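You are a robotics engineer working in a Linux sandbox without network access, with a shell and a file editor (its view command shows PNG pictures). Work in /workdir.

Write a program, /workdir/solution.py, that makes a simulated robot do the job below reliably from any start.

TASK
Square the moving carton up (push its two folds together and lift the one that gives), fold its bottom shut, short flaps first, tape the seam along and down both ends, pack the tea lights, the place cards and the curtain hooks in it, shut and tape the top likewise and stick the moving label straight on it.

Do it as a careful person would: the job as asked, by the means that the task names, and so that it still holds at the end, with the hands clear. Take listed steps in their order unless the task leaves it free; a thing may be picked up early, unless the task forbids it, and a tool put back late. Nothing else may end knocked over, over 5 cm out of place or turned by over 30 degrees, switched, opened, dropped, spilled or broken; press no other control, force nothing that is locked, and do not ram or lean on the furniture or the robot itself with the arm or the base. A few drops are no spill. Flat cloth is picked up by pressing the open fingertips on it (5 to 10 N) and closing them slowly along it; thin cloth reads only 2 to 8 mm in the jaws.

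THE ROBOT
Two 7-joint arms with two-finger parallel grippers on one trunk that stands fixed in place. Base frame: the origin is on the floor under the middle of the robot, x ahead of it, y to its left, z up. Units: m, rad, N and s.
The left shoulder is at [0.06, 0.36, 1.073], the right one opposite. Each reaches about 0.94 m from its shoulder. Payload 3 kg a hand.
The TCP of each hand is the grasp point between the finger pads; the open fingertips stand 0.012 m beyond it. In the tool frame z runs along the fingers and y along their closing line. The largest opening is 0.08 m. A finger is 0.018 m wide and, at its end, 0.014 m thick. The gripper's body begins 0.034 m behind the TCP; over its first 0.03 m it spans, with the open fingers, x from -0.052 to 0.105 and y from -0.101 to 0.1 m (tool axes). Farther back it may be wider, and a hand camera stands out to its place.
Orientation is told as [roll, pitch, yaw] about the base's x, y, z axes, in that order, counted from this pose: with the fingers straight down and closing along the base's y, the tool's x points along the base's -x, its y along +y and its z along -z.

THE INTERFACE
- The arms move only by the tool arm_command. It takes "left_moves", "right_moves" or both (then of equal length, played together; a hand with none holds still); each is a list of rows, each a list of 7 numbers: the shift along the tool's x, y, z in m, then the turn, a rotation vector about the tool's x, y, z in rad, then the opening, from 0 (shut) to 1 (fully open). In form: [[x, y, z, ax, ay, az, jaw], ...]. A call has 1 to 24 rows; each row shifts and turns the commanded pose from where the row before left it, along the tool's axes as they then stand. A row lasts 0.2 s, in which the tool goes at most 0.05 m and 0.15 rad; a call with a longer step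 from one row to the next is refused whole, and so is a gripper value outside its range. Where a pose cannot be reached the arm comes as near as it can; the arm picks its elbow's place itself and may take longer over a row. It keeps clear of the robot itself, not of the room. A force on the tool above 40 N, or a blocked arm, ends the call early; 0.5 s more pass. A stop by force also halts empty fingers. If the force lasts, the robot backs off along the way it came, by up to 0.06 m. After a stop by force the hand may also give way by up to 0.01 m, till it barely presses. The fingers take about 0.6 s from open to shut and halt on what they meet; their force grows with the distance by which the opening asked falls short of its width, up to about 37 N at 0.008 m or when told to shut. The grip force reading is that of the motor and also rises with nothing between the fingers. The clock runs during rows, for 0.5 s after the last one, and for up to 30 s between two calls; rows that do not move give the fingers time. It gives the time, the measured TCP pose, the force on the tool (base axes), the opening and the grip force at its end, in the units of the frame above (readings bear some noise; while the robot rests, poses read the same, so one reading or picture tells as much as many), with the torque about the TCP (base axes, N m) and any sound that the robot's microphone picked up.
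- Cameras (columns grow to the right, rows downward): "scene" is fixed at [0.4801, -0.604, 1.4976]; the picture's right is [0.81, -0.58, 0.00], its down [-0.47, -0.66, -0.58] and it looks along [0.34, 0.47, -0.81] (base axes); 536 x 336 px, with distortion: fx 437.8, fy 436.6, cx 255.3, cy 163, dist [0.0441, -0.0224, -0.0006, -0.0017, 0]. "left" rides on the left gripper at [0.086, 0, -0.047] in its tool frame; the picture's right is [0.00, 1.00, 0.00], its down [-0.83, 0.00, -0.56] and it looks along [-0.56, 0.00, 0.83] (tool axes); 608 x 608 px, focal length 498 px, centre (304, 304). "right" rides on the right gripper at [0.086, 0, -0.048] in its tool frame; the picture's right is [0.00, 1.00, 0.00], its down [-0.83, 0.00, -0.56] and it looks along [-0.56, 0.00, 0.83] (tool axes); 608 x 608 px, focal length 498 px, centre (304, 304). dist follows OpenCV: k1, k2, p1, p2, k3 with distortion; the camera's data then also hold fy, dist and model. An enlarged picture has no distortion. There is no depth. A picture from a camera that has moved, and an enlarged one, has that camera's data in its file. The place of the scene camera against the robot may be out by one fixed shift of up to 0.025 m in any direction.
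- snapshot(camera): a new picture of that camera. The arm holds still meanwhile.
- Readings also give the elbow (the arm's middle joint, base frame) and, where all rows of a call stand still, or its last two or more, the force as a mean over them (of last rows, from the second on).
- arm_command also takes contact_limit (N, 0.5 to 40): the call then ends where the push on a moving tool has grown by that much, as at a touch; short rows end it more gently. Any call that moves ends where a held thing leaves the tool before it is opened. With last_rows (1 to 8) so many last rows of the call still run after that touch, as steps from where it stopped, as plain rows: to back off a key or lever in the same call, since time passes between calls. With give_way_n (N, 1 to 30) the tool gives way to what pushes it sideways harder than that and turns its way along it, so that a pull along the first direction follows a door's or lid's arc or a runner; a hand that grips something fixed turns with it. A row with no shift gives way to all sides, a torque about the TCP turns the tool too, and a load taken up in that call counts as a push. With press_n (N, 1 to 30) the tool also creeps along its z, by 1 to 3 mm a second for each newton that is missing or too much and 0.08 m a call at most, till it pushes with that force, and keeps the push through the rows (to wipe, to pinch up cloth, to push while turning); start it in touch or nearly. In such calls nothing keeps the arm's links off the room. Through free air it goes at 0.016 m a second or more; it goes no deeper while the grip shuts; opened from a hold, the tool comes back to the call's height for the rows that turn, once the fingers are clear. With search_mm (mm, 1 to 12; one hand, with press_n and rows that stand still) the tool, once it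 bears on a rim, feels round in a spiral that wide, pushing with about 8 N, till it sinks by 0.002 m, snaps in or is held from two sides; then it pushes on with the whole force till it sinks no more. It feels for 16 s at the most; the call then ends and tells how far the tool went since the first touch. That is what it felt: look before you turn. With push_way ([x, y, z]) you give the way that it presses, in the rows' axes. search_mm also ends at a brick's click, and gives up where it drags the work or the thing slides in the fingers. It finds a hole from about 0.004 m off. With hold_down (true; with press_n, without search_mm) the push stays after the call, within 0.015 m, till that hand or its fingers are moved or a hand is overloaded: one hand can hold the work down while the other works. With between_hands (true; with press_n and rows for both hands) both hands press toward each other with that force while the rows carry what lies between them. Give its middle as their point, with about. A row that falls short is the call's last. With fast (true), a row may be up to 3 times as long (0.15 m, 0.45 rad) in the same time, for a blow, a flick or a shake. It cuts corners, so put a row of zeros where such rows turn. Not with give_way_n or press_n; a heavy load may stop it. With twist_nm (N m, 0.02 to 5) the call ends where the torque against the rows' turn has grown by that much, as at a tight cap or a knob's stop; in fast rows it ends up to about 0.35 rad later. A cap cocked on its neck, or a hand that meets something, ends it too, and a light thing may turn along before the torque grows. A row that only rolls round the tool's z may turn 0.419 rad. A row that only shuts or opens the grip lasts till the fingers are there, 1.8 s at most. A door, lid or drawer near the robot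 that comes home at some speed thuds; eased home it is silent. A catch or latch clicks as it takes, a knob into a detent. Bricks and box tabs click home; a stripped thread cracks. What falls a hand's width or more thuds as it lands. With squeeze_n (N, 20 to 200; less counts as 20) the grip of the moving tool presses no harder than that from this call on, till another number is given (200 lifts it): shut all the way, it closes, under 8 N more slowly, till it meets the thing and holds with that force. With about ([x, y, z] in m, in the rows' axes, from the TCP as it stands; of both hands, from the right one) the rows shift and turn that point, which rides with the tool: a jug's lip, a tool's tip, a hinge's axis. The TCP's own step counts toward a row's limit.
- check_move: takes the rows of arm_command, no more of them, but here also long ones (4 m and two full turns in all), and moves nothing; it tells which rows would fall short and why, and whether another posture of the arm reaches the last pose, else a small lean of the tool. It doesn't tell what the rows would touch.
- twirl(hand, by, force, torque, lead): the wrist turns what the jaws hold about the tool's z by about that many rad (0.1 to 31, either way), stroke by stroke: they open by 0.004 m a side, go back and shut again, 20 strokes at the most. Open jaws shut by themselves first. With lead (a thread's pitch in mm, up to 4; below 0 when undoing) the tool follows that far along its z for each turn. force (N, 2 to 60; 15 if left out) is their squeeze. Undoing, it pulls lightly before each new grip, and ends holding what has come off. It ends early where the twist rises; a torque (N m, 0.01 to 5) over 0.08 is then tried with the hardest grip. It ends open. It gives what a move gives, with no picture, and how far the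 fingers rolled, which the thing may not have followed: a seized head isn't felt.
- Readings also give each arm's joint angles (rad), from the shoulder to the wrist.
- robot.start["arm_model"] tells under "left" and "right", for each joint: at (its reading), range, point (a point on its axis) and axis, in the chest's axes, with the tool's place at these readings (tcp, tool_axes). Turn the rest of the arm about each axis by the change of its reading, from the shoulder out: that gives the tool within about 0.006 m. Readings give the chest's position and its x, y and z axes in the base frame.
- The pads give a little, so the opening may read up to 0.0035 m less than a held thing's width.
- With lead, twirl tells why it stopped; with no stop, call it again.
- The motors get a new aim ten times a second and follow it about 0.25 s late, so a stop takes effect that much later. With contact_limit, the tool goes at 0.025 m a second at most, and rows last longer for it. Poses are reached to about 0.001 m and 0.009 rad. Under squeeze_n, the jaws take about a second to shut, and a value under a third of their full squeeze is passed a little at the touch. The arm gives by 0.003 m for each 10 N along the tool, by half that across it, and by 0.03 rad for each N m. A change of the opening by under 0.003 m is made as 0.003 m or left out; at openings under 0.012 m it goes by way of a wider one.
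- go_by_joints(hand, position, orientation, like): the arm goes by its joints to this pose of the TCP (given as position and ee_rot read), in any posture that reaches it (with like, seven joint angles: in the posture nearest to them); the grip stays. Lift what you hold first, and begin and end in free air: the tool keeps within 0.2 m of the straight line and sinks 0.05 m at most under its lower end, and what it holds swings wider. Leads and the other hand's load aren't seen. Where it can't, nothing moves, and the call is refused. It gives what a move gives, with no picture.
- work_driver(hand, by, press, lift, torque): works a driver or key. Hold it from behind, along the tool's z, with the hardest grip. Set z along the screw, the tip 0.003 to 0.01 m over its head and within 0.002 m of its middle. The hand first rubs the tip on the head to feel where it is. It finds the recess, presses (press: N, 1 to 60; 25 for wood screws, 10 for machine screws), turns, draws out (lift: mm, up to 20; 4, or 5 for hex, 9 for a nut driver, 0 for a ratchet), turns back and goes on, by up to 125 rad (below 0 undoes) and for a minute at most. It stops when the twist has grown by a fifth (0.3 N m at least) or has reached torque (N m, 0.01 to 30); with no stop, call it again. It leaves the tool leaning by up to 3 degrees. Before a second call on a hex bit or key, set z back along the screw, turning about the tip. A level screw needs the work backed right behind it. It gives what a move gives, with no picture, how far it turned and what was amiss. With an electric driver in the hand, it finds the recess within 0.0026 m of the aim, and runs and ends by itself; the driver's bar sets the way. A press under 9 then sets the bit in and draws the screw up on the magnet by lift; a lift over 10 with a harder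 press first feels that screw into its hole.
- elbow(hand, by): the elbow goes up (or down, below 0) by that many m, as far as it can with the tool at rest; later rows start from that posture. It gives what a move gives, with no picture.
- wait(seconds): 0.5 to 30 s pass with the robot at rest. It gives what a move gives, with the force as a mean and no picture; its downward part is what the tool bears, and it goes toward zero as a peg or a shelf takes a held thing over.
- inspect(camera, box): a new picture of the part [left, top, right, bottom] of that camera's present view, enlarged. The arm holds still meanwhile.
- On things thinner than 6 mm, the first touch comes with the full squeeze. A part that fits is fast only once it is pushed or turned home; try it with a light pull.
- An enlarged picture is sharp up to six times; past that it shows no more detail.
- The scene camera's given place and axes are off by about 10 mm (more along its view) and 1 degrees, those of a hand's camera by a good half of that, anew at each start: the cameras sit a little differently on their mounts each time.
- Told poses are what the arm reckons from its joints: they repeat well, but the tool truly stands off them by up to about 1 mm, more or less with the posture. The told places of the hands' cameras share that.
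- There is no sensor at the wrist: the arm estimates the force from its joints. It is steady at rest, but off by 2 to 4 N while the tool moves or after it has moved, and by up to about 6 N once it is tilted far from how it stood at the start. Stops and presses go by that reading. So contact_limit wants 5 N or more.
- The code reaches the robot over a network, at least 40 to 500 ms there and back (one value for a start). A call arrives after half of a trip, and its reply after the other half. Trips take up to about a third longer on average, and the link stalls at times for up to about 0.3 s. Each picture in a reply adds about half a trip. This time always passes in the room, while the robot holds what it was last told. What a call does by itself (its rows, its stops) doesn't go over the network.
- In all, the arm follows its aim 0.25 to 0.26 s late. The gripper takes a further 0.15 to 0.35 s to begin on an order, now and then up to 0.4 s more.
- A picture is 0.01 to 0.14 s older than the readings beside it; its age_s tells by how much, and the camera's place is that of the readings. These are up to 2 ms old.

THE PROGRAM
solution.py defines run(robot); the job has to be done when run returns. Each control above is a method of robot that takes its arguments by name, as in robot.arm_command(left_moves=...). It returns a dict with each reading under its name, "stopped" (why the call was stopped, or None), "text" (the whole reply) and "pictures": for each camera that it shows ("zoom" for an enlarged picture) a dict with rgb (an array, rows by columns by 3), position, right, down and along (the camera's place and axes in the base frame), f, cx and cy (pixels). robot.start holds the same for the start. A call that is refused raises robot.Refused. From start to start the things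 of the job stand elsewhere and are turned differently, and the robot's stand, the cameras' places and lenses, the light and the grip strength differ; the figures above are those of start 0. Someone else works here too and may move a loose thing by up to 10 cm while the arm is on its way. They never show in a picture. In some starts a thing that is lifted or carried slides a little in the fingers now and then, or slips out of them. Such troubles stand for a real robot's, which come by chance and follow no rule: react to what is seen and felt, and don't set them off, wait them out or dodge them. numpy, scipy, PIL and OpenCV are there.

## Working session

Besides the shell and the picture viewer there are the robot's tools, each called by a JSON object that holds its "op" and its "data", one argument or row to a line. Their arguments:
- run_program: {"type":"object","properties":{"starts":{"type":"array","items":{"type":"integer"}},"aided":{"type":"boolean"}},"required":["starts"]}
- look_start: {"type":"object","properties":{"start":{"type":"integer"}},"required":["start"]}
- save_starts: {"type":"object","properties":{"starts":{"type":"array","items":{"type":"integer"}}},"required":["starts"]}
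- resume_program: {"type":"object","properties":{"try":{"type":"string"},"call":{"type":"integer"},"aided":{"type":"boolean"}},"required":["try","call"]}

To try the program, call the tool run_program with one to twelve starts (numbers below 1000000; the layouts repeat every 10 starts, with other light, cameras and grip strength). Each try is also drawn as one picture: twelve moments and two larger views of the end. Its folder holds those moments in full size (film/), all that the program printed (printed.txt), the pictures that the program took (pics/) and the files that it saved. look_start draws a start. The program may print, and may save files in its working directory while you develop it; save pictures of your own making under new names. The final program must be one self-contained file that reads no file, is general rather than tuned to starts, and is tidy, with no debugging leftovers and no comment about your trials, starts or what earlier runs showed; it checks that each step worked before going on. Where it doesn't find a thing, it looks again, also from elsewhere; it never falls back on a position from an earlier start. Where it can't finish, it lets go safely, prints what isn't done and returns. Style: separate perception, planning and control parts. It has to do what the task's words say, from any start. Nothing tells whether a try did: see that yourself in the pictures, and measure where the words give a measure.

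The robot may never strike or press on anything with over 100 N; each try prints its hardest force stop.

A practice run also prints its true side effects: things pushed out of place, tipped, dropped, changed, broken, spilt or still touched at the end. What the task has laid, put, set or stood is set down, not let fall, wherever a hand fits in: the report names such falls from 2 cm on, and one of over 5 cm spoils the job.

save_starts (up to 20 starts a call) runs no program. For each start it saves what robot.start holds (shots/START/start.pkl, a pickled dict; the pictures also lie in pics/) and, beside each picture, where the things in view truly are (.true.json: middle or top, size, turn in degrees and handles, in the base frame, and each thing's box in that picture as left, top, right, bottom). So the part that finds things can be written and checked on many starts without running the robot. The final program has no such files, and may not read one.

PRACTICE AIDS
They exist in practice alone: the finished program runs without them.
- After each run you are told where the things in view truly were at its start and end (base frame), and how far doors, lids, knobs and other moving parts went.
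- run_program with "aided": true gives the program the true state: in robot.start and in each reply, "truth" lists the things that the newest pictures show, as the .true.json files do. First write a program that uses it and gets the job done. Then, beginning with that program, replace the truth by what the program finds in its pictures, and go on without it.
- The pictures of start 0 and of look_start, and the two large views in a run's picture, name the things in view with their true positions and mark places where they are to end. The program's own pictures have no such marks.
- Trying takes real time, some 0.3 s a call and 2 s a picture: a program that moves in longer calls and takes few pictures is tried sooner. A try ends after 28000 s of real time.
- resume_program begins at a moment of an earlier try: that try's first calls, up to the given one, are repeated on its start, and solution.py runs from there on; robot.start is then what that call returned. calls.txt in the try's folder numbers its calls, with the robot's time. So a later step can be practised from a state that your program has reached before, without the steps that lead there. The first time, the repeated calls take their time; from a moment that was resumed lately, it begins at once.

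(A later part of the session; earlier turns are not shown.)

```bash
cd /workdir; cat dev/src/1a_views.py dev/src/1b_finders.py
```

```text
# ---------------------------------------------------------------------------
# Perception: laying the edges of a model onto pictures
# ---------------------------------------------------------------------------

# Each colour as the logarithms of red and of blue against green, and the level of green.
PALETTE = {'teal': (-0.40, 0.03, 135), 'white': (0.02, -0.08, 230), 'yellow': (0.16, -0.85, 200),
           'dark': (0.04, -0.04, 80), 'brown': (0.24, -0.36, 135), 'red': (0.90, -0.15, 80), 'orange': (0.45, -0.70, 125)}


@lru_cache(maxsize=None)
def box_edges(size, step=0.004):
    """Points along the edges of a box, each with a second point a little farther along."""
    half, pairs = np.array(size) / 2, []
    for axis in range(3):
        count = min(int(size[axis] / step), 60)
        along = np.outer((np.arange(count) + 0.5) / max(count, 1) * 2 - 1, np.eye(3)[axis])
        for signs in itertools.product((-1, 1), repeat=2):
            points = (np.insert(signs, axis, 0) + along) * half
            pairs.append(np.stack([points, points + 0.001 * np.eye(3)[axis]], axis=1))
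    return np.vstack(pairs)


def ring(pose, radius):
    """The same for a circle round the z axis of a pose."""
    angles = np.linspace(0, 360, int(1600 * radius), endpoint=False)[:, None] + (0, 1)
    return apply(pose, np.stack([radius * cos(angles), radius * sin(angles), 0 * angles], axis=-1))


def line(first, last):
    """The same for a straight line."""
    points = np.linspace(first, last, max(2, round(norm(np.subtract(last, first)) / 0.004 + 0.1)))
    return np.stack([points, points + 0.001 * unit(points[-1] - points[0])], axis=1)


@dataclass
class Shape:
    """The edges that a thing shows, the boxes that may hide them, and points that have its colour."""

    edges: np.ndarray
    solids: list
    colour: str = None
    spots: np.ndarray = None

    @classmethod
    def of(cls, boxes, *lines, **paint):
        return cls(np.vstack([apply(box.pose, box_edges(box.size)) for box in boxes] + list(lines)), boxes, **paint)

    def at(self, pose):
        return Shape(apply(pose, self.edges), [Box(pose @ box.pose, box.size) for box in self.solids],
                     self.colour, self.colour and apply(pose, self.spots))


class View:
    """A picture of a hand's camera, with the place that it was taken from."""

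    DIRECTIONS = 12

    def __init__(self, picture, hand, hands, mount, scale=1.0):
        self.hand = hand
        self.rgb = cv2.resize(np.ascontiguousarray(picture['rgb'], np.uint8), None, fx=scale, fy=scale,
                              interpolation=cv2.INTER_AREA)
        self.f, self.centre = scale * picture['f'], scale * np.array([picture['cx'], picture['cy']]) - 0.5
        axes = np.column_stack([picture[name] for name in ('right', 'down', 'along')])
        self.told = frame(picture['position'], Rotation.from_matrix(axes).as_matrix())
        self.remount(mount)
        self.robot = [Box(box.pose, tuple(np.add(box.size, 0.006))) for state in hands.values()
                      for box in hand_boxes(*state) if box.distance(place(self.told)) > 0.02]
        self.tones = cv2.GaussianBlur(np.log(self.rgb.astype(np.float32) + 20), (0, 0), 0.7)
        self._edge_maps = {}

    def remount(self, mount):
        self.pose = self.told @ mount
        self.inverse = inv(self.pose)
        self.eye = place(self.pose)

    def pixels(self, points):
        local = apply(self.inverse, points)
        return self.centre + self.f * local[..., :2] / np.maximum(local[..., 2:], 1e-3)

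    def rays(self, pixels):
        """The directions of pixels, in the camera's axes."""
        return unit(np.insert((np.reshape(pixels, (-1, 2)) - self.centre) / self.f, 2, 1, axis=1))

    def clear_of(self, points, solids):
        """Which points have none of the solids before them."""
        clear = np.ones(len(points), bool)
        for box in solids:
            inverse, half = inv(box.pose), np.array(box.size)[:, None] / 2 - 0.00015
            start = apply(inverse, points[clear]).T
            way = apply(inverse, self.eye)[:, None] - start + 1e-12
            first, second = (-half - start) / way, (half - start) / way
            enter, leave = np.minimum(first, second).max(axis=0), np.maximum(first, second).min(axis=0)
            clear[clear] = np.maximum(enter, 0) >= np.minimum(leave, 1)
        return clear

    @cached_property
    def free(self):
        """The pixels that show no hand and are not at the picture's rim."""
        mask = np.zeros(self.rgb.shape[:2], np.uint8)
        mask[4:-4, 4:-4] = 1
        for box in self.robot:
            points = apply(box.pose, box_edges(box.size)[:, 0])
            points = points[apply(self.inverse, points)[:, 2] > 0.02]
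            if len(points):
                cv2.fillConvexPoly(mask, cv2.convexHull(self.pixels(points).astype(np.int32)), 0)
        return mask > 0

    def lookup(self, pixels):
        """The rows and columns of pixels; those outside the picture go to its rim."""
        columns, rows = np.moveaxis(np.clip(np.rint(pixels), 0, np.array(self.rgb.shape[1::-1]) - 1).astype(int), -1, 0)
        return rows, columns

    def sees(self, points, solids=()):
        """Which points lie in the picture with no solid and no hand before them."""
        seen = self.free[self.lookup(self.pixels(points))]
        seen[seen] = self.clear_of(points[seen], solids)
        return seen

    @cached_property
    def colours(self):
        """For each pixel the number of the nearest colour of the palette."""
        red, green, blue = np.moveaxis(np.log(cv2.GaussianBlur(self.rgb, (0, 0), 1.5).astype(np.float32) + 5), -1, 0)
        return np.argmin([(red - green - r) ** 2 + (blue - green - b) ** 2 + 0.2 * (green - float(np.log(level))) ** 2
                          for r, b, level in PALETTE.values()], axis=0)

    def coloured(self, points, colour):
        where = self.lookup(self.pixels(points))
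        return (self.colours[where] == list(PALETTE).index(colour)) & self.free[where]

    def sample(self, image, pixels):
        pixels = np.asarray(pixels, np.float32)
        grid = pixels.reshape(len(pixels), -1, 2)
        values = cv2.remap(image, grid, None, cv2.INTER_LINEAR, borderMode=cv2.BORDER_REPLICATE)
        return values.reshape(*pixels.shape[:-1], -1)

    @cached_property
    def edge_strength(self):
        """For each direction, how plainly (0 to 1) each pixel lies on an edge across it."""
        tones = cv2.GaussianBlur(self.tones, (0, 0), 0.8)
        gx, gy = (cv2.Sobel(tones, -1, *order) / 8 for order in ((1, 0), (0, 1)))
        xx, xy, yy = ((a * b).sum(axis=2) for a, b in ((gx, gx), (gx, gy), (gy, gy)))
        maps = []
        for angle in np.arange(self.DIRECTIONS) * 180 / self.DIRECTIONS:
            c, s = float(cos(angle)), float(sin(angle))
            across = np.maximum(c * c * xx + 2 * c * s * xy + s * s * yy, 0)
            strength = np.maximum(np.sqrt(across) - 1.5 * np.sqrt(np.maximum(xx + yy - across, 0)) - 0.006, 0)
            maps.append(self.free * strength / (strength + 0.03))
        return maps

    def agreement(self, edges, blur):
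        """How well each edge point lies on an edge of the picture, less what chance gives there."""
        if blur not in self._edge_maps:
            self._edge_maps[blur] = self.free * np.stack([
                (cv2.GaussianBlur(strength, (0, 0), blur) - cv2.blur(strength, (12 * blur + 1,) * 2)) * blur ** 0.5
                for strength in self.edge_strength])
        pixels = self.pixels(edges)
        along = pixels[..., 1, :] - pixels[..., 0, :]
        direction = np.rint(np.arctan2(-along[..., 0], along[..., 1]) * self.DIRECTIONS / np.pi).astype(int)
        return self._edge_maps[blur][(direction % self.DIRECTIONS, *self.lookup(pixels[..., 0, :]))]

    def nearest_edges(self, edges, reach):
        """For each edge point a pixel on the picture's edge within reach, the way across it and its plainness."""
        pixels, ahead = self.pixels(edges).swapaxes(0, 1)
        along = unit(ahead - pixels + 1e-9)
        across, offsets = along[:, ::-1] * (1, -1), np.arange(-reach - 2, reach + 2.1, 0.5)
        tones = sum(self.sample(self.tones, (pixels + step * along)[:, None] + offsets[:, None] * across[:, None])
                    for step in (-2, -1, 0, 1, 2)) / 5
        slope = norm(tones[:, 2:] - tones[:, :-2], axis=-1)
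        before, middle, after = slope[:, :-2], slope[:, 1:-1], slope[:, 2:]
        plainness = np.maximum(middle - 0.012, 0)
        plainness = (middle >= before) * (middle > after) * plainness / (plainness + 0.03)
        best = np.arange(len(edges)), np.argmax(plainness * np.exp(-(offsets[2:-2] / reach) ** 2), axis=1)
        fraction = (after - before)[best] / np.maximum((2 * middle - before - after)[best], 1e-6) / 4
        found = offsets[2:-2][best[1]] + np.clip(fraction, -0.25, 0.25)
        return pixels + found[:, None] * across, across, plainness[best]


def shown(view, shape, others):
    return view.sees(shape.edges[:, 0], [*shape.solids, *others])


def changed(points, changes):
    """Points after each of some changes of pose, in portions."""
    for part in np.array_split(changes, len(changes) * points.size // 100000 + 1):
        moved = points.reshape(-1, 3) @ part[:, :3, :3].swapaxes(1, 2) + part[:, None, :3, 3]
        yield moved.reshape(len(part), *points.shape)


def cover(views, shape, changes):
    """How many of a shape's spots show its colour after each change of its pose."""
    return np.concatenate([sum(view.coloured(spots, shape.colour).sum(axis=1) for view in views)
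                           for spots in changed(shape.spots, changes)])


def search(views, shape, changes, blur, count=120):
    """How well a shape's edges agree with the pictures after each change of its pose."""
    scores, edges = np.zeros(len(changes)), shape.edges[::len(shape.edges) // count + 1]
    for view in views:
        outer = edges[view.clear_of(edges[:, 0], shape.solids)]
        scores += np.concatenate([view.agreement(moved, blur).sum(axis=1) for moved in changed(outer, changes)])
    return scores


def slides(pose, reach, step, turn, turn_step):
    """Changes that slide a pose over the table and turn it about the vertical."""
    spots = [spot for spot in itertools.product(span(-reach, reach, step), repeat=2) if np.hypot(*spot) < reach + step]
    turns = np.array([frame(place(pose)) @ rz(angle) @ frame(-place(pose)) for angle in span(-turn, turn, turn_step)])
    changes = np.repeat(turns[None], len(spots), axis=0)
    changes[:, :, :2, 3] += np.array(spots)[:, None]
    return changes.reshape(-1, 4, 4)


def slid(pose, values):
    """A pose shifted over the table and turned about the vertical."""
    return frame(place(pose) + (*values[:2], 0), rz(values[2])[:3, :3] @ pose[:3, :3])


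def merit(views, shape, others, blur):
    """How well a shape agrees with the pictures; an edge that does not show counts against it."""
    return sum((view.agreement(shape.edges[shown(view, shape, others)], blur) - 0.1).sum() for view in views)


def support(views, shape, others):
    """The share of a shape's edges in view that the pictures bear out."""
    hits = []
    for view in views:
        edges = shape.edges[shown(view, shape, others)]
        if len(edges):
            found, _, plainness = view.nearest_edges(edges, 2)
            hits.extend(plainness * (norm(found - view.pixels(edges[:, 0]), axis=1) < 1.5))
    return np.sum(hits) / (len(hits) + 20)


def refine(views, model, spread, others, reaches=(5, 3, 2, 2), start=None):
    """The values for which a model's edges lie best on those of the pictures.

    The model makes a shape from the values; the spread tells how far from 0 each is likely to be.
    """
    spread = np.array(spread, float)
    values = np.zeros(len(spread)) if start is None else start
    for reach in reaches:
        shape, pairs = model(values), []
        for view in views:
            seen = shown(view, shape, others)
            if seen.any():
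                pairs.append((view, seen, *view.nearest_edges(shape.edges[seen], reach)))

        def misses(values):
            points = model(values).edges[:, 0]
            return np.concatenate([[]] + [((view.pixels(points[seen]) - found) * across).sum(axis=1)
                                          for view, seen, found, across, _ in pairs])

        miss, plainness = misses(values), np.concatenate([[]] + [pair[-1] for pair in pairs])
        slopes = np.column_stack([(misses(values + step) - miss) * 100 for step in np.diag(spread) / 100])
        step = np.zeros(len(values))
        for _ in range(8):
            weights = 0.1 * plainness / (1 + ((miss + slopes @ step) / (0.35 * reach)) ** 2)
            step = -np.linalg.solve(slopes.T * weights @ slopes + np.eye(len(step)),
                                    slopes.T * weights @ miss + values / spread)
        values = values + step * spread
    return values


# ---------------------------------------------------------------------------
# Perception: how the cameras sit on the hands
# ---------------------------------------------------------------------------

MOUNT_SPREAD = np.tile([0.005, 0.005, 0.007, 0.5, 0.5, 0.5], 2)


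def remount(views, values):
    """Give the views the mounts that six values for each hand's camera stand for."""
    mounts = {hand: nudge(values[6 * index:][:6]) for index, hand in enumerate(HANDS)}
    for view in views:
        view.remount(mounts[view.hand])
    return mounts


def matched_rays(views):
    """For each pair of views, the rays of the features that both show."""
    sift, features, pairs = cv2.SIFT_create(2500, contrastThreshold=0.015), [], []
    for view in views:
        points, traits = sift.detectAndCompute(cv2.cvtColor(view.rgb, cv2.COLOR_RGB2GRAY), None)
        if len(points) > 2:
            features.append((view, view.rays([point.pt for point in points]), traits))
    for (first, first_rays, first_traits), (second, second_rays, second_traits) in itertools.combinations(features, 2):
        matches = cv2.BFMatcher().knnMatch(first_traits, second_traits, k=2)
        index = np.array([(a.queryIdx, a.trainIdx) for a, b in matches if a.distance < 0.75 * b.distance])
        if len(index):
            pairs.append((first, second, first_rays[index[:, 0]], second_rays[index[:, 1]]))
    return pairs


def mounts_by_features(views):
    """How far each camera sits off its told place: its rays must meet those of the other views."""
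    def misses(scaled, pairs):
        remount(views, scaled * MOUNT_SPREAD)
        for first, second, first_rays, second_rays in pairs:
            rays = first_rays @ first.pose[:3, :3].T, second_rays @ second.pose[:3, :3].T
            normals = np.cross(second.eye - first.eye, rays)
            yield first.f * np.sum(normals[0] * rays[1], axis=1) / np.hypot(*norm(normals, axis=2))

    def residuals(scaled, pairs):
        return np.concatenate([miss / np.sqrt(max(len(miss) / 20, 1)) for miss in misses(scaled, pairs)] + [scaled])

    matches, scaled = matched_rays(views), np.zeros(12)
    for gate in (20, 6, 2.5, 2):
        pairs = [(first, second, first_rays[abs(miss) < gate], second_rays[abs(miss) < gate])
                 for (first, second, first_rays, second_rays), miss in zip(matches, misses(scaled, matches))]
        scaled = least_squares(residuals, scaled, args=(pairs,), loss='soft_l1', f_scale=gate / 4).x
    return scaled * MOUNT_SPREAD


def mounts_by_edges(views, rough, poses, others):
    """The mounts with which all pictures of the things at these poses agree best."""
    def model(values):
        remount(views, values)
        shapes = [SHAPES[name].at(slid(poses[name], change)) for name, change in zip(poses, values[12:].reshape(-1, 3))]
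        return Shape(np.vstack([shape.edges for shape in shapes]), [box for shape in shapes for box in shape.solids])

    spread = [*MOUNT_SPREAD, *(0.01, 0.01, 3) * len(poses)]
    return refine(views, model, spread, others, (8, 6, 4, 3, 2, 2), np.append(rough, np.zeros(3 * len(poses))))[:12]


# ---------------------------------------------------------------------------
# Perception: finding the things
# ---------------------------------------------------------------------------

class NotSeen(Trouble):
    """The pictures do not show a thing."""


def grid(xs, ys, z):
    return np.array([(x, y, z) for x in xs for y in ys])


def outline(*corners):
    return np.vstack([line(*ends) for ends in itertools.pairwise(corners)])


def block_shape(size, colour):
    spots = grid(np.linspace(-0.42, 0.42, 4), (-0.36, 0.36), 0.5) * size
    return Shape.of([Box(np.eye(4), size)], colour=colour, spots=spots)


def gun_shapes():
    """The tape gun from the side of its roll, and from the side of its steel plate."""
    hub = shift(*ROLL_CENTRE)
    handle = box_from(np.eye(4), *(np.add(ends, (0.001, -0.001)) for ends in HANDLE))
    rim, core = (ring(hub @ shift(z=0.024), radius) for radius in (ROLL_RADIUS, 0.038))
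    spots = np.vstack([grid([place(handle.pose)[0]], (-0.18, -0.215, -0.25, -0.285), 0.017),
                       apply(hub, grid((-0.02, 0.02), (-0.02, 0.02), 0.024))])
    roll_side = Shape.of([handle], rim, core, ring(hub @ shift(z=0.029), 0.014), ring(shift(z=0.025), ROLLER_RADIUS),
                         colour='red', spots=spots)
    plate = outline(*[(x, y, -0.029) for x, y in PLATE + PLATE[:1]])
    beside_plate = np.vstack([rim, core]) * (1, 1, -1)
    return roll_side, Shape.of([handle], plate, beside_plate[beside_plate[:, 0, 0] < PLATE[0][0] - 0.004],
                               rim[rim[:, 0, 0] > ROLL_CENTRE[0] + 0.025])


def flat_shape():
    """The flat carton's upper layer, a short and a long wall with two flaps each; the slits count most."""
    lines = []
    for body, reach, fold, flap, slit, low in ((0.047, 0.128, 0.1913, 0.1875, 0.0329, 0.0065),
                                               (0.051, 0.132, -0.1913, -0.1875, 0.0277, 0.0112)):
        lines += [line((-body, fold, low), (body, fold, low)), line((-reach, flap, 0.002), (-reach, slit, 0.002))]
        for side in (1, -1):
            corners = np.array([(body, flap, low), (reach, flap, low), (reach, slit, 0.012), (body, slit, 0.012)])
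            corners[:, 0] *= side
            lines += [outline(*corners)] + 3 * [line(*corners[2:])]
    return Shape.of([], *lines)


SHAPES = {'board': block_shape(BOARD_SIZE, 'dark'), 'label': block_shape((*LABEL_SIZE, 0.0004), 'white'),
          'flat carton': flat_shape(), **dict(zip(('tape gun', 'held gun'), gun_shapes())),
          **{name: block_shape(size, PACK_COLOURS[name]) for name, size in PACK_SIZES.items()}}


def candidates(views, shape, pose, reach, turn, count):
    """The likeliest poses of a shape that has slid over the table from a pose."""
    placed, size = shape.at(pose), norm(np.ptp(shape.edges[:, 0], axis=0)) / 2
    blur = 3 if size < 0.1 else 6 if reach > 0.05 else 4
    step = 0.0015 * blur * min(1, 1500 * max(norm(view.eye - place(pose)) / view.f for view in views))
    changes = slides(pose, reach, step, turn, np.degrees(1.3 * step / size))
    if shape.colour:
        counts = cover(views, placed, changes)
        changes = changes[np.argsort(-counts)[:min(8000 // len(views), np.sum(counts >= 0.6 * counts.max()))]]
    scores, poses = search(views, placed, changes, blur), changes @ pose
    ends = poses[:, :3, 3] + size * np.array([1, -1])[:, None, None] * poses[:, :3, 0]
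    for _ in range(count):
        best = np.argmax(scores)
        yield poses[best]
        scores[norm(ends - ends[:, best, None], axis=-1).max(axis=0) < 3 * step] = -np.inf


def fit(views, shape, pose, others):
    return slid(pose, refine(views, lambda values: shape.at(slid(pose, values)), (0.01, 0.01, 5), others, (8, 6, 4, 2, 2)))


def require(views, name, shape, others, least=0.5):
    """Make sure that the pictures bear out a shape's edges and its colour."""
    share = support(views, shape, others)
    if shape.colour:
        hits = [view.coloured(shape.spots, shape.colour)[view.sees(shape.spots, others)] for view in views]
        share *= min(1, 2 * sum(map(np.sum, hits)) / max(sum(map(len, hits)), 3))
    if share < least:
        raise NotSeen(f'the {name} is not to be seen')


def find(views, name, guess, reach, turn, others=(), shape=None):
    """The pose of a thing that lies within some distance and angle of a guess."""
    shape = shape or SHAPES[name]
    fits = [fit(views, shape, rough, others) for rough in candidates(views, shape, guess, reach, turn, 4)]
    best = max(fits, key=lambda pose: merit(views, shape.at(pose), others, 1))
    require(views, name, shape.at(best), others)
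    return best


def find_table_edge(views, beyond):
    xs = span(beyond - 0.15, beyond - 0.004, 0.002)
    edge = Shape.of([], line((0, -0.5, TABLE), (0, 0.35, TABLE)))
    return xs[np.argmax(search(views, edge, np.array([shift(x) for x in xs]), 3))]


def find_all(views):
    """The cameras' mounts, the scene and the flat carton."""
    rough = mounts_by_features(views)
    remount(views, rough)
    board = find(views, 'board', shift(0.8, 0.15, BOARD_TOP - BOARD_SIZE[2] / 2), 0.2, 25)
    label = find(views, 'label', board @ shift(0.08, 0, LABEL_HEIGHT - board[2, 3]), 0.1, 25)
    others = [feeder_box(label)]
    poses = {'board': board, 'label': label,
             'tape gun': find(views, 'tape gun', shift(0.9, -0.5, GUN_HEIGHT) @ rz(-90), 0.22, 55),
             'flat carton': find(views, 'flat carton', shift(0.75, -0.2, TABLE), 0.16, 22)}
    for name, size in PACK_SIZES.items():
        poses[name] = find(views, name, board @ shift(-0.06, 0, (BOARD_SIZE[2] + size[2]) / 2), 0.17, 90, others)
    mounts = remount(views, mounts_by_edges(views, rough, poses, others))
    poses = {name: fit(views, SHAPES[name], pose, others) for name, pose in poses.items()}
    nearest = min(SHAPES[name].at(poses[name]).edges[..., 0].min() for name in ('board', 'flat carton'))
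    scene = Scene(find_table_edge(views, nearest), Box(poses['board'], BOARD_SIZE), poses['label'], poses['tape gun'],
                  {name: Box(poses[name], size) for name, size in PACK_SIZES.items()})
    return mounts, scene, poses['flat carton']


def find_held_gun(views, guess):
    """The pose of the gun in the hand, which may have slid or swung between the jaws."""
    def slipped(values):
        return guess @ shift(*GRIP_SPOT) @ frame(values[:3]) @ rx(values[3]) @ inv(shift(*GRIP_SPOT))

    shape = SHAPES['held gun']
    trials = np.array(list(itertools.product([0], span(-0.03, 0.03, 0.004), span(-0.012, 0.012, 0.004), span(-20, 20, 1.5))))
    scores = search(views, shape.at(guess), np.array([slipped(values) for values in trials]) @ inv(guess), 3)
    values = refine(views, lambda values: shape.at(slipped(values)), (0.001, 0.02, 0.004, 10), (), (6, 4, 3, 2, 2),
                    trials[np.argmax(scores)])
    require(views, 'tape gun', shape.at(slipped(values)), (), 0.4)
    return slipped(values * (0, 1, 1, 1))


def fit_carton(views, carton, reaches):
    def changed_by(values):
        return Carton(slid(carton.pose, values), carton.corner + values[3], tuple(carton.upper + values[4:]), carton.lower)

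    spread = [0.01, 0.01, 5, 3] + [6 if flap in carton.loose_flaps else 0.01 for flap in FLAPS]
    return changed_by(refine(views, lambda values: Shape.of(changed_by(values).boxes()), spread, (), reaches))


def find_carton(views, guess):
    """The carton near a guess; two views also tell a flap that stands quite otherwise."""
    def worth(trial):
        return merit(views, Shape.of(trial.boxes()), (), 2)

    shape = Shape.of(replace(guess, pose=np.eye(4)).boxes())
    poses = [*candidates(views, shape, guess.pose, 0.025, 10, 1), *candidates(views, shape, guess.pose, 0.12, 30, 2)]
    carton = max((fit_carton(views, replace(guess, pose=pose), (8, 6, 4)) for pose in poses), key=worth)
    if len(views) > 1:
        carton = max([carton] + [fit_carton(views, replace(carton, corner=carton.corner + change), (6, 4, 3))
                                 for change in (-5, 5)], key=worth)
        for flap in FLAPS[::-1]:
            if flap in carton.loose_flaps:
                other = max((carton.folded({flap: angle}) for angle in span(-40, 84, 4)), key=worth)
                carton = other if worth(other) > worth(carton) + 5 else carton
    carton = fit_carton(views, carton, (4, 3, 2, 2))
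    require(views, 'carton', Shape.of(carton.boxes()), (), 0.38)
    return carton
```

```bash
cd /workdir; cat dev/src/2_planning.py
```

```text
# ---------------------------------------------------------------------------
# Planning
# ---------------------------------------------------------------------------

GUN_GRIP = shift(*GRIP_SPOT) @ rx(12) @ pointing(-Z, -Y)
TABLE_BOX = box_from(np.eye(4), (0, 2), (-1, 1), (0, TABLE))


def down(camera_side):
    """The tool with its fingertips at the origin, pointing down."""
    return pointing(-Z, camera_side) @ shift(z=-TIP)


def fingertips(face, x, y, height, lean=0.0, camera_side=Y):
    """The fingertips at a point over a face, the wrist leaning toward the face's +y."""
    return face @ shift(x, y, height) @ rx(-lean) @ down(camera_side)


def raised(pose, height):
    return shift(z=height) @ pose


def viewpoint(target, azimuth, pitch, distance):
    """The tool pose from which the hand's camera looks at a target."""
    camera = frame(target) @ rz(azimuth) @ ry(pitch) @ shift(-distance) @ ry(90) @ rz(90)
    return camera @ inv(CAMERA)


def reach_margin(hand, pose):
    """By how much the arm could stretch further at a pose."""
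    wrist = apply(pose, (0, 0, -0.21)) - SHOULDER[hand]
    along = wrist @ pose[:3, 2]
    return 0.719 - np.hypot(along, norm(wrist - along * pose[:3, 2]) - 0.088)


def vantage(hand, target, pitch=50, distance=0.5):
    """A viewpoint on the hand's own side, drawn back as far as the arm needs."""
    poses = [viewpoint(target, -55 * SIDE[hand], pitch, distance + extra) for extra in span(0, 0.2, 0.02)]
    return max(poses, key=lambda pose: min(reach_margin(hand, pose), 0.04))


def wrist_angle(hand, pose):
    """About where the last joint stands for a hand that points down."""
    back = SHOULDER[hand] - place(pose)
    return (heading(pose) - np.degrees(np.arctan2(back[1], back[0])) + 225) % 360 - 225


def wrist_can_turn(hand, pose):
    return -195 < wrist_angle(hand, pose) < 108


def turning_way(hand, start, goal):
    """Waypoints for a hand that points down, turning the way that its last joint allows."""
    turn = wrap(heading(goal) - heading(start))
    turn += 360 * round((wrist_angle(hand, goal) - wrist_angle(hand, start) - turn) / 360)
    unturned = goal.copy()
    unturned[:3, :3] = rz(-turn)[:3, :3] @ goal[:3, :3]
    way = [between(start, unturned, share) for share in (1 / 3, 2 / 3)]
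    return [frame(place(pose), rz(turn * share)[:3, :3] @ pose[:3, :3]) for pose, share in zip(way, (1 / 3, 2 / 3))] + [goal]


def skin(boxes, step=0.012):
    """Points on the surfaces of boxes."""
    points = []
    for box in boxes:
        half = np.array(box.size) / 2
        grid = np.stack(np.meshgrid(*(span(-h, h, step) for h in half)), axis=-1).reshape(-1, 3)
        points.append(apply(box.pose, grid[(np.abs(grid) > half - 1e-6).any(axis=1)]))
    return np.vstack(points)


def clearance(points, obstacles):
    middle = points.mean(axis=0)
    radius = norm(points - middle, axis=1).max()
    near = [box for box in obstacles if box.distance(middle) < radius + 0.05]
    return min([0.05] + [box.distance(points).min() for box in near])


def best_of(candidates, cost, margins):
    """The candidate whose cost plus shortfall of margins is least; margins come cheapest first."""
    best, least = None, np.inf
    for candidate in sorted(candidates, key=cost):
        total = cost(candidate)
        if total >= least:
            break
        for margin in margins(candidate):
            total += 1000 * min(margin, 0) ** 2 - min(margin, 0)
            if total >= least:
                break
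        else:
            best, least = candidate, total
    return best


HAND = skin(hand_boxes(np.eye(4), 0.048))
SHEET = skin([box_from(np.eye(4), (-STANDING, STANDING), (-FLAT_WIDTH / 2, FLAT_WIDTH / 2), (0.004, 0.004))])
FOOTPRINT = skin([box_from(np.eye(4), (-0.185, 0.185), (-0.085, 0.085), (0.004, 0.004)),
                  box_from(np.eye(4), (-0.15, 0.15), (-0.14, 0.14), (0.004, 0.004))], 0.02)


# -- squaring up

SQUEEZED, PINCHED, FIRM, RELEASED = 0.358, 0.347, 0.009, 0.273
OVERFOLD, ROLLING_HEIGHT = 135, 0.245

# Arguments of rocking_grip: the folds are pushed well past square, since the carton springs back.
OPENING_STATIONS = ((45, 0, 9, 15, 0.012), (50, 0.5, 15, 25, 0.01), (55, 1, 28, 35, 0.009),
                    (66, 1, 40, 45, 0.008, -0.008), (85, 1, 50, 50, 0.003, -0.02), (95, 1, 60, 60, 0.002, -0.02),
                    (105, 1, 88, 88, 0.002, -0.02, 0.004), (105, 1, 88, 88, 0.002, -0.02, 0.009),
                    (120, 1, 88, 88, 0.002, -0.02, 0.009), (OVERFOLD, 1, 88, 88, 0, -0.02, 0.009),
                    (OVERFOLD, 1, 88, 88, FIRM, -0.02, 0.009))


def fold_grip(middle, length, rise, left_lean, right_lean, roll=0.0):
    """Both hands, each with an edge of its fingertips on one of the carton's two folds."""
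    half = np.array([0, cos(rise), -sin(rise)]) * length / 2
    return {'left': middle @ ry(roll) @ frame(half) @ rx(-left_lean) @ down(Y) @ shift(FINGER),
            'right': middle @ frame(-half) @ ry(0.69 * roll) @ rx(right_lean) @ down(Y) @ shift(-FINGER)}


def flat_grip(flat, width, lift=0.0, height=0.0):
    """The hands at the folds of the flat carton, the right one lifted."""
    left, right = 0.0036 + height, 0.0078 + height + lift
    rise = np.degrees(np.arctan2(right - left, width))
    return fold_grip(flat @ shift(z=(left + right) / 2), np.hypot(width, right - left), rise, 9, 12)


def diagonal(corner):
    """The distance between the two folds at this angle between the walls."""
    return np.hypot(LENGTH + WIDTH * cos(corner), WIDTH * sin(corner))


def rocking_grip(flat, corner, share, left_lean, right_lean, squeeze, aside=0.0, height=0.0):
    """The hands at the folds of the opening carton, which rocks over its lowest corner.

    The share tells how far the line between the folds has come level.
    """
    foot = np.array([0, PINCHED / 2 - LENGTH + aside, 0.0036 + 0.002 * share + height])
    tilt = share * np.degrees(np.arcsin(WIDTH * sin(corner) / diagonal(corner)))
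    left = foot + LENGTH * np.array([0, cos(tilt), sin(tilt)])
    right = foot + WIDTH * np.array([0, -cos(corner - tilt), sin(corner - tilt)])
    rise = np.degrees(np.arcsin((right[2] - left[2]) / diagonal(corner)))
    return fold_grip(flat @ frame((left + right) / 2), diagonal(corner) - squeeze, rise, left_lean, right_lean)


def level_grip(spot, height, length, roll=90):
    """Both hands level at the folds; at a roll of 90 degrees the carton stands on its flaps."""
    return fold_grip(spot @ shift(z=height), length, 0, 88, 88, roll)


def flat_margins(flat, scene):
    """How well the hands can open the flat carton where it lies, the gun being out of the way."""
    obstacles = scene.obstacles(without='gun')
    grips = [flat_grip(flat, width) for width in (FLAT_WIDTH + 0.011, PINCHED)]
    inside = flat[0, 3] - scene.table_edge
    yield min(inside - 0.035, 0.15 * (inside - 0.06))
    yield from (reach_margin(side, grips[1][side]) - 0.018 for side in HANDS)
    yield reach_margin('right', rocking_grip(flat, *OPENING_STATIONS[6])['right']) - 0.012
    yield clearance(apply(flat, SHEET), obstacles) - 0.012
    yield from (clearance(apply(grip[side], HAND), obstacles) - 0.016 for grip in grips for side in HANDS)


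def plan_flat_place(flat, scene):
    """Where near its present place the flat carton can be opened; it turns only as it travels."""
    def moved(change):
        return shift(*change[:2]) @ flat @ rz(change[2])

    changes = [change for change in itertools.product(span(-0.18, 0.06, 0.01), span(-0.1, 0.14, 0.01), span(-25, 25, 5))
               if 0.003 * abs(change[2]) <= np.hypot(*change[:2])]
    return moved(best_of(changes, lambda change: 0.03 * np.hypot(*change[:2]) + 2e-4 * abs(change[2]),
                         lambda change: flat_margins(moved(change), scene)))


def plan_standing_spot(work, scene):
    """Where the carton is set down with both hands level at its folds."""
    obstacles = scene.obstacles(without='gun')

    def spot(change):
        return shift(*change[:2]) @ frame(place(work)) @ rz(change[2])

    def margins(change):
        grips = [level_grip(spot(change), STANDING, length) for length in (diagonal(OVERFOLD), RELEASED + 0.01)]
        yield spot(change)[0, 3] - scene.table_edge - 0.07
        yield from (reach_margin(side, grip[side]) - 0.015 for side in HANDS for grip in grips)
        yield clearance(apply(spot(change), FOOTPRINT), obstacles) - 0.015
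        yield from (clearance(apply(grip[side], HAND), obstacles) - 0.025 for side in HANDS for grip in grips)

    changes = itertools.product(span(-0.04, 0.04, 0.02), span(-0.16, 0.1, 0.01), span(-10, 20, 5))
    return spot(best_of(changes, lambda c: 0.02 * np.hypot(*c[:2]) + 1e-4 * abs(c[2]), margins))


def plan_gun_place(scene, flats, spot, work):
    """Where the gun leaves room for the carton and for the right hand beside it."""
    grips = [flat_grip(flats[-1], FLAT_WIDTH + 0.02), level_grip(spot, STANDING, RELEASED + 0.01),
             *(wall_grip(work, roll, 0, 0.03, True) for roll in (90, 135, 180))]
    points = np.vstack([apply(spot, FOOTPRINT), *(apply(flat, SHEET) for flat in flats),
                        *(apply(grip['right'], HAND) for grip in grips)])

    def margins(change):
        gun = shift(*change) @ scene.gun
        yield apply(gun, (*ROLL_CENTRE, 0))[0] - scene.table_edge - 0.12
        yield from (reach_margin('right', raised(gun @ GUN_GRIP, height)) - 0.025 for height in (0, 0.2))
        yield clearance(points, gun_boxes(gun)) - 0.018

    changes = itertools.product(span(-0.06, 0, 0.02), span(-0.18, 0, 0.01))
    return shift(*best_of(changes, lambda change: 0.02 * np.hypot(*change), margins)) @ scene.gun


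# -- flaps

def crease_path(carton, flap):
    """Shut fingertips that ride on a short flap's free edge and fold it in; they also pin the carton."""
    hinge = carton.wall(flap)[0] @ shift(z=SHORT_HINGE)
    axes = frame(axes=carton.pose[:3, :3]) @ rx(25) @ down(Y)

    def at(angle, radius=FLAP - 0.0045):
        return frame(apply(hinge, (0, radius * sin(angle), radius * cos(angle) + 0.004 * sin(angle) + 0.004))) @ axes

    arc = [at(angle) for angle in span(carton.upper[flap], 100, 5)]
    above = raised(arc[0], carton.face[2, 3] + 0.15 - arc[0][2, 3])
    return [above, raised(arc[0], 0.012)], arc


def short_flap_hold(face, height=-0.001):
    """The open right hand on the free edges of both short flaps."""
    return fingertips(face, 0, -0.004, height, -27)


def long_flap_push(face, hand, angle):
    """A nearly level hand on the outside of the long flap on its side."""
    radius = np.interp(angle, (0, 45, 60, 75), (0.074, 0.055, 0.052, 0.048))
    across = WIDTH / 2 + 0.001 - radius * sin(angle) + 0.002 * cos(angle)
    height = 0.002 + radius * cos(angle) + 0.010 * sin(angle)
    return fingertips(face, 0, SIDE[hand] * across, height, SIDE[hand] * np.interp(angle, (60, 88), (80, 70)))


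def long_flap_press(face, angle, off=0.0):
    """The left hand's fingertips flat on the outside of the left long flap."""
    lean = max(90 - angle, 15)
    off += PLY / 2 + FINGER * sin(lean + angle - 90)
    return fingertips(face, -0.045, WIDTH / 2 - 0.062 * sin(angle) + off * cos(angle),
                      LONG_HINGE - FACE + 0.062 * cos(angle) + off * sin(angle), lean)


def beside_long_flap(face, hand):
    """The way of a hand from above to the outside of its long flap."""
    upright = long_flap_push(face, hand, 0)
    return [shift(0, SIDE[hand] * 0.05, 0.12) @ upright, shift(y=SIDE[hand] * 0.05) @ upright]


def long_flap_hold(face, angle, extra=0.0):
    """The left hand and its jaw across the seam at the near end, a finger on each long flap."""
    pose = face @ shift(-0.075, 0, 0.008 + 0.067 * cos(angle) + extra) @ ry(-25) @ down(-X)
    return pose, min(1.0, (WIDTH + 0.002 - 0.134 * sin(angle)) / OPENING)


def side_hold(face, height):
    """The left hand on the left long flap, beside the path of the tape gun."""
    return fingertips(face, -0.02, 0.06, height + 0.003, 20)


def splay_grip(face, across, height):
    return {hand: fingertips(face, -0.015, SIDE[hand] * across, height, SIDE[hand] * 20, SIDE[hand] * Y)
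            for hand in HANDS}


# -- taping

def gun_at(face, x, height, slant):
    """The gun over the seam, its roller at (x, height), the handle slanting up toward the robot."""
    return face @ shift(x, 0, height) @ ry(slant) @ frame(axes=np.column_stack([-Z, X, -Y]))


END = (LENGTH + PLY) / 2 + ROLLER_RADIUS
TOP = CLOSED - FACE + ROLLER_RADIUS
LEG = -0.043
UPRIGHT, LOW = 87.5, 25.5

# Stations of the roller (x, height, slant). They lie inside the carton by what the arm and the
# grip give, which is more across the handle than along it.
TAPE_START = END - 0.012, LEG, UPRIGHT
TAPE_OVER_FAR_END = (END - 0.012, TOP - 0.013, UPRIGHT), (END - 0.019, TOP - 0.005, UPRIGHT), (0.045, TOP - 0.005, UPRIGHT)
TAPE_ALONG = (0.02, TOP - 0.006, 80), (-0.02, TOP - 0.008, 60), (-0.07, TOP - 0.011, 35), (-0.105, TOP - 0.010, LOW)
TAPE_DOWN_NEAR_END = (-END, TOP - 0.009, LOW), (-END, -0.008, LOW), (0.008 - END, -0.014, LOW), (0.008 - END, LEG, LOW)
TAPE_PARTING = (-END - 0.01, LEG, 35), (-END - 0.025, LEG + 0.01, 40), (-END - 0.025, 0.08, 40)


# -- turning over

def rolled(ground, roll, clear=0.0):
    """The carton rolled away from the robot over a place; at roll 0 its open flaps are down."""
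    height = (LENGTH + PLY) / 2 * sin(roll) + max(STANDING * cos(roll), -CLOSED * cos(roll))
    return ground @ shift(z=height + clear) @ ry(roll)


def wall_grip(ground, roll, clear, gap, second=False):
    """Both hands level against the long walls, for the first or the second quarter turn."""
    spot = apply(rolled(ground, roll, clear), (-0.05, 0, -0.036 if second else 0.022))
    spin = roll - (180 if second else 45)
    lean = 13 * cos(spin)
    across = (WIDTH + PLY) / 2 + gap + FINGER * abs(sin(lean))
    return {hand: frame(spot, ground[:3, :3]) @ ry(spin) @ shift(y=side * across) @ rx(side * lean)
            @ pointing(-side * Y, Z) @ shift(z=-TIP) for hand, side in SIDE.items()}


# -- packing and labelling

PACK_LEAN, PACK_DEPTH = 15, 0.014


def in_carton(face, x, height, tilt=0.0, y=0.0):
    """The right hand inside the carton, the fingertips this far over its floor."""
    return face @ shift(x, y, height - FACE - SHORT_HINGE + PLY / 2) @ ry(tilt) @ rx(PACK_LEAN) @ down(Y)


def stow_path(carton, name, under):
    """The way of a held pack into the carton: the tea lights to the near end, the others onto the middle."""
    rest = PACK_SIZES[name][2] - PACK_DEPTH
    if name == 'tea lights':
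        stations = [(0, 0.093, 0), (-0.02, 0.063, 15), (-0.045, 0.048, 32), (-0.047, rest + 0.008, 32)]
    else:
        stations = [(0.002, 0.1, 0), (0.002, under + rest, 0)]
    hand, walls = skin(hand_boxes(np.eye(4), 0.06)), carton.boxes()[:8]
    y = max(span(-0.02, 0.01, 0.002),
            key=lambda y: min(0.008, clearance(apply(in_carton(carton.face, *stations[-1], y), hand), walls[2:4] + walls[6:]))
            - 0.01 * abs(y))
    return [in_carton(carton.face, *station, y) for station in [(0, 0.22, 0), *stations]]


def pack_grasp(pack, turn, lean, tilt=0.0, offset=0.0):
    """A grasp across a pack's width, the wrist leaning away from the camera."""
    top = pack.pose @ rz(turn) @ shift(offset, 0, pack.size[2] / 2 - PACK_DEPTH)
    return top @ rx(tilt) @ ry(-lean) @ down(X)


def plan_grasp(hand, pack, obstacles, leans, tilts=(0,)):
    """The plainest grasp of a pack that the arm reaches and that touches nothing else, or None."""
    points = skin(hand_boxes(np.eye(4), pack.size[1] + 0.02))

    def margins(choice):
        pose = pack_grasp(pack, *choice)
        yield 0 if wrist_can_turn(hand, pose) else -1
        yield min(reach_margin(hand, pose), reach_margin(hand, raised(pose, 0.18))) - 0.015
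        for height in span(0, 0.12, 0.03):
            yield clearance(apply(raised(pose, height), points), obstacles + [TABLE_BOX]) - 0.008

    def cost(choice):
        turn, lean, tilt, offset = choice
        return 1e-6 * abs(wrap(heading(pack.pose) + turn - 90)) + 2e-5 * abs(lean) + 1e-4 * abs(tilt) + 0.03 * abs(offset)

    choices = itertools.product((0, 180), leans, tilts, (0, -0.012, 0.012))
    choice = best_of(choices, cost, margins)
    return pack_grasp(pack, *choice) if min(margins(choice)) > -0.005 else None


def plan_relay(hand, pack, grasp, board, obstacles):
    """A free place on the board where a pack can be put so that the right hand gets at it."""
    held = inv(pack.pose) @ grasp
    points = skin(hand_boxes(np.eye(4), pack.size[1] + 0.02))

    def placed(spot):
        pose = board.pose @ shift(spot[0], spot[1], (BOARD_SIZE[2] + pack.size[2]) / 2) @ rz(spot[2])
        return Box(pose, pack.size)

    def margins(spot):
        box = placed(spot)
        grasps = (hand, box.pose @ held), ('right', pack_grasp(box, 0 if spot[2] > 0 else 180, PACK_LEAN))
        yield from (0 if wrist_can_turn(*grasp) else -1 for grasp in grasps)
        yield from (reach_margin(side, raised(pose, height)) - 0.022 for side, pose in grasps for height in (0, 0.18))
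        yield clearance(skin([box]), obstacles) - 0.015
        for (_, pose), height in itertools.product(grasps, span(0, 0.12, 0.04)):
            yield clearance(apply(raised(pose, height), points), obstacles) - 0.014

    spots = itertools.product(span(-0.145, -0.025, 0.01), span(-0.095, 0.045, 0.01), (90, -90, 60, -120))
    return placed(best_of(spots, lambda spot: 0.005 * (spot[0] + spot[1] + 1) + 2e-4 * (abs(spot[2]) != 90), margins))


def label_grip(surface, x, height, lean=40):
    """The left hand at the near end of a label, one finger over it and one under it."""
    return surface @ shift(x, 0, height) @ ry(-lean) @ down(Y)


def label_dab(surface, x, height):
    """The right hand's fingertips across a label."""
    return surface @ shift(x, 0, height + 0.003) @ rz(15) @ ry(17) @ down(X)


def plan_work_place(scene):
    """The place on the table where both arms can do every step on the carton."""
    obstacles, hand = scene.obstacles(without='gun'), skin(hand_boxes(np.eye(4), 0.04))
    body = skin([box_from(np.eye(4), (-0.13, 0.13), (-0.085, 0.085), (0.0, 0.05))], 0.02)
    bottom, top = (shift(z=height + FACE) for height in (STANDING, CLOSED))
    grips = [wall_grip(np.eye(4), roll, 0, 0.012, second) for roll, second in
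             ((0, False), (90, False), (90, True), (135, True), (180, True))]
    poses = {'left': [long_flap_hold(top, 90)[0], side_hold(top, 0), long_flap_press(top, 90), splay_grip(top, 0.055, 0.06)['left'],
                      label_grip(top @ shift(y=0.04), 0.006, 0.09), *(grip['left'] for grip in grips)],
             'right': [gun_at(top, END + 0.012, LEG, UPRIGHT) @ GUN_GRIP, in_carton(top, -0.047, 0.037, 32),
                       gun_at(bottom, END + 0.012, 0.04, UPRIGHT) @ GUN_GRIP]}

    def ground(spot):
        return shift(*spot[:2], TABLE) @ rz(spot[2])

    def margins(spot):
        yield spot[0] - 0.085 - scene.table_edge
        reaches = [reach_margin(side, ground(spot) @ pose) for side in HANDS for pose in poses[side]]
        yield from (min(reach - 0.018, 0.25 * (reach - 0.045)) for reach in reaches)
        yield 2 * (clearance(apply(ground(spot), body), obstacles) - 0.045)
        for grip in grips[2:]:
            yield from (2 * (clearance(apply(ground(spot) @ grip[side], hand), obstacles) - 0.01) for side in HANDS)

    spots = itertools.product(span(0.62, 0.74, 0.01), span(-0.4, -0.1, 0.01), span(-15, 10, 2.5))
    return ground(best_of(spots, lambda spot: 0.01 * np.hypot(spot[0] - 0.67, spot[1] + 0.22) + 2e-5 * abs(spot[2]),
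                          margins))
```

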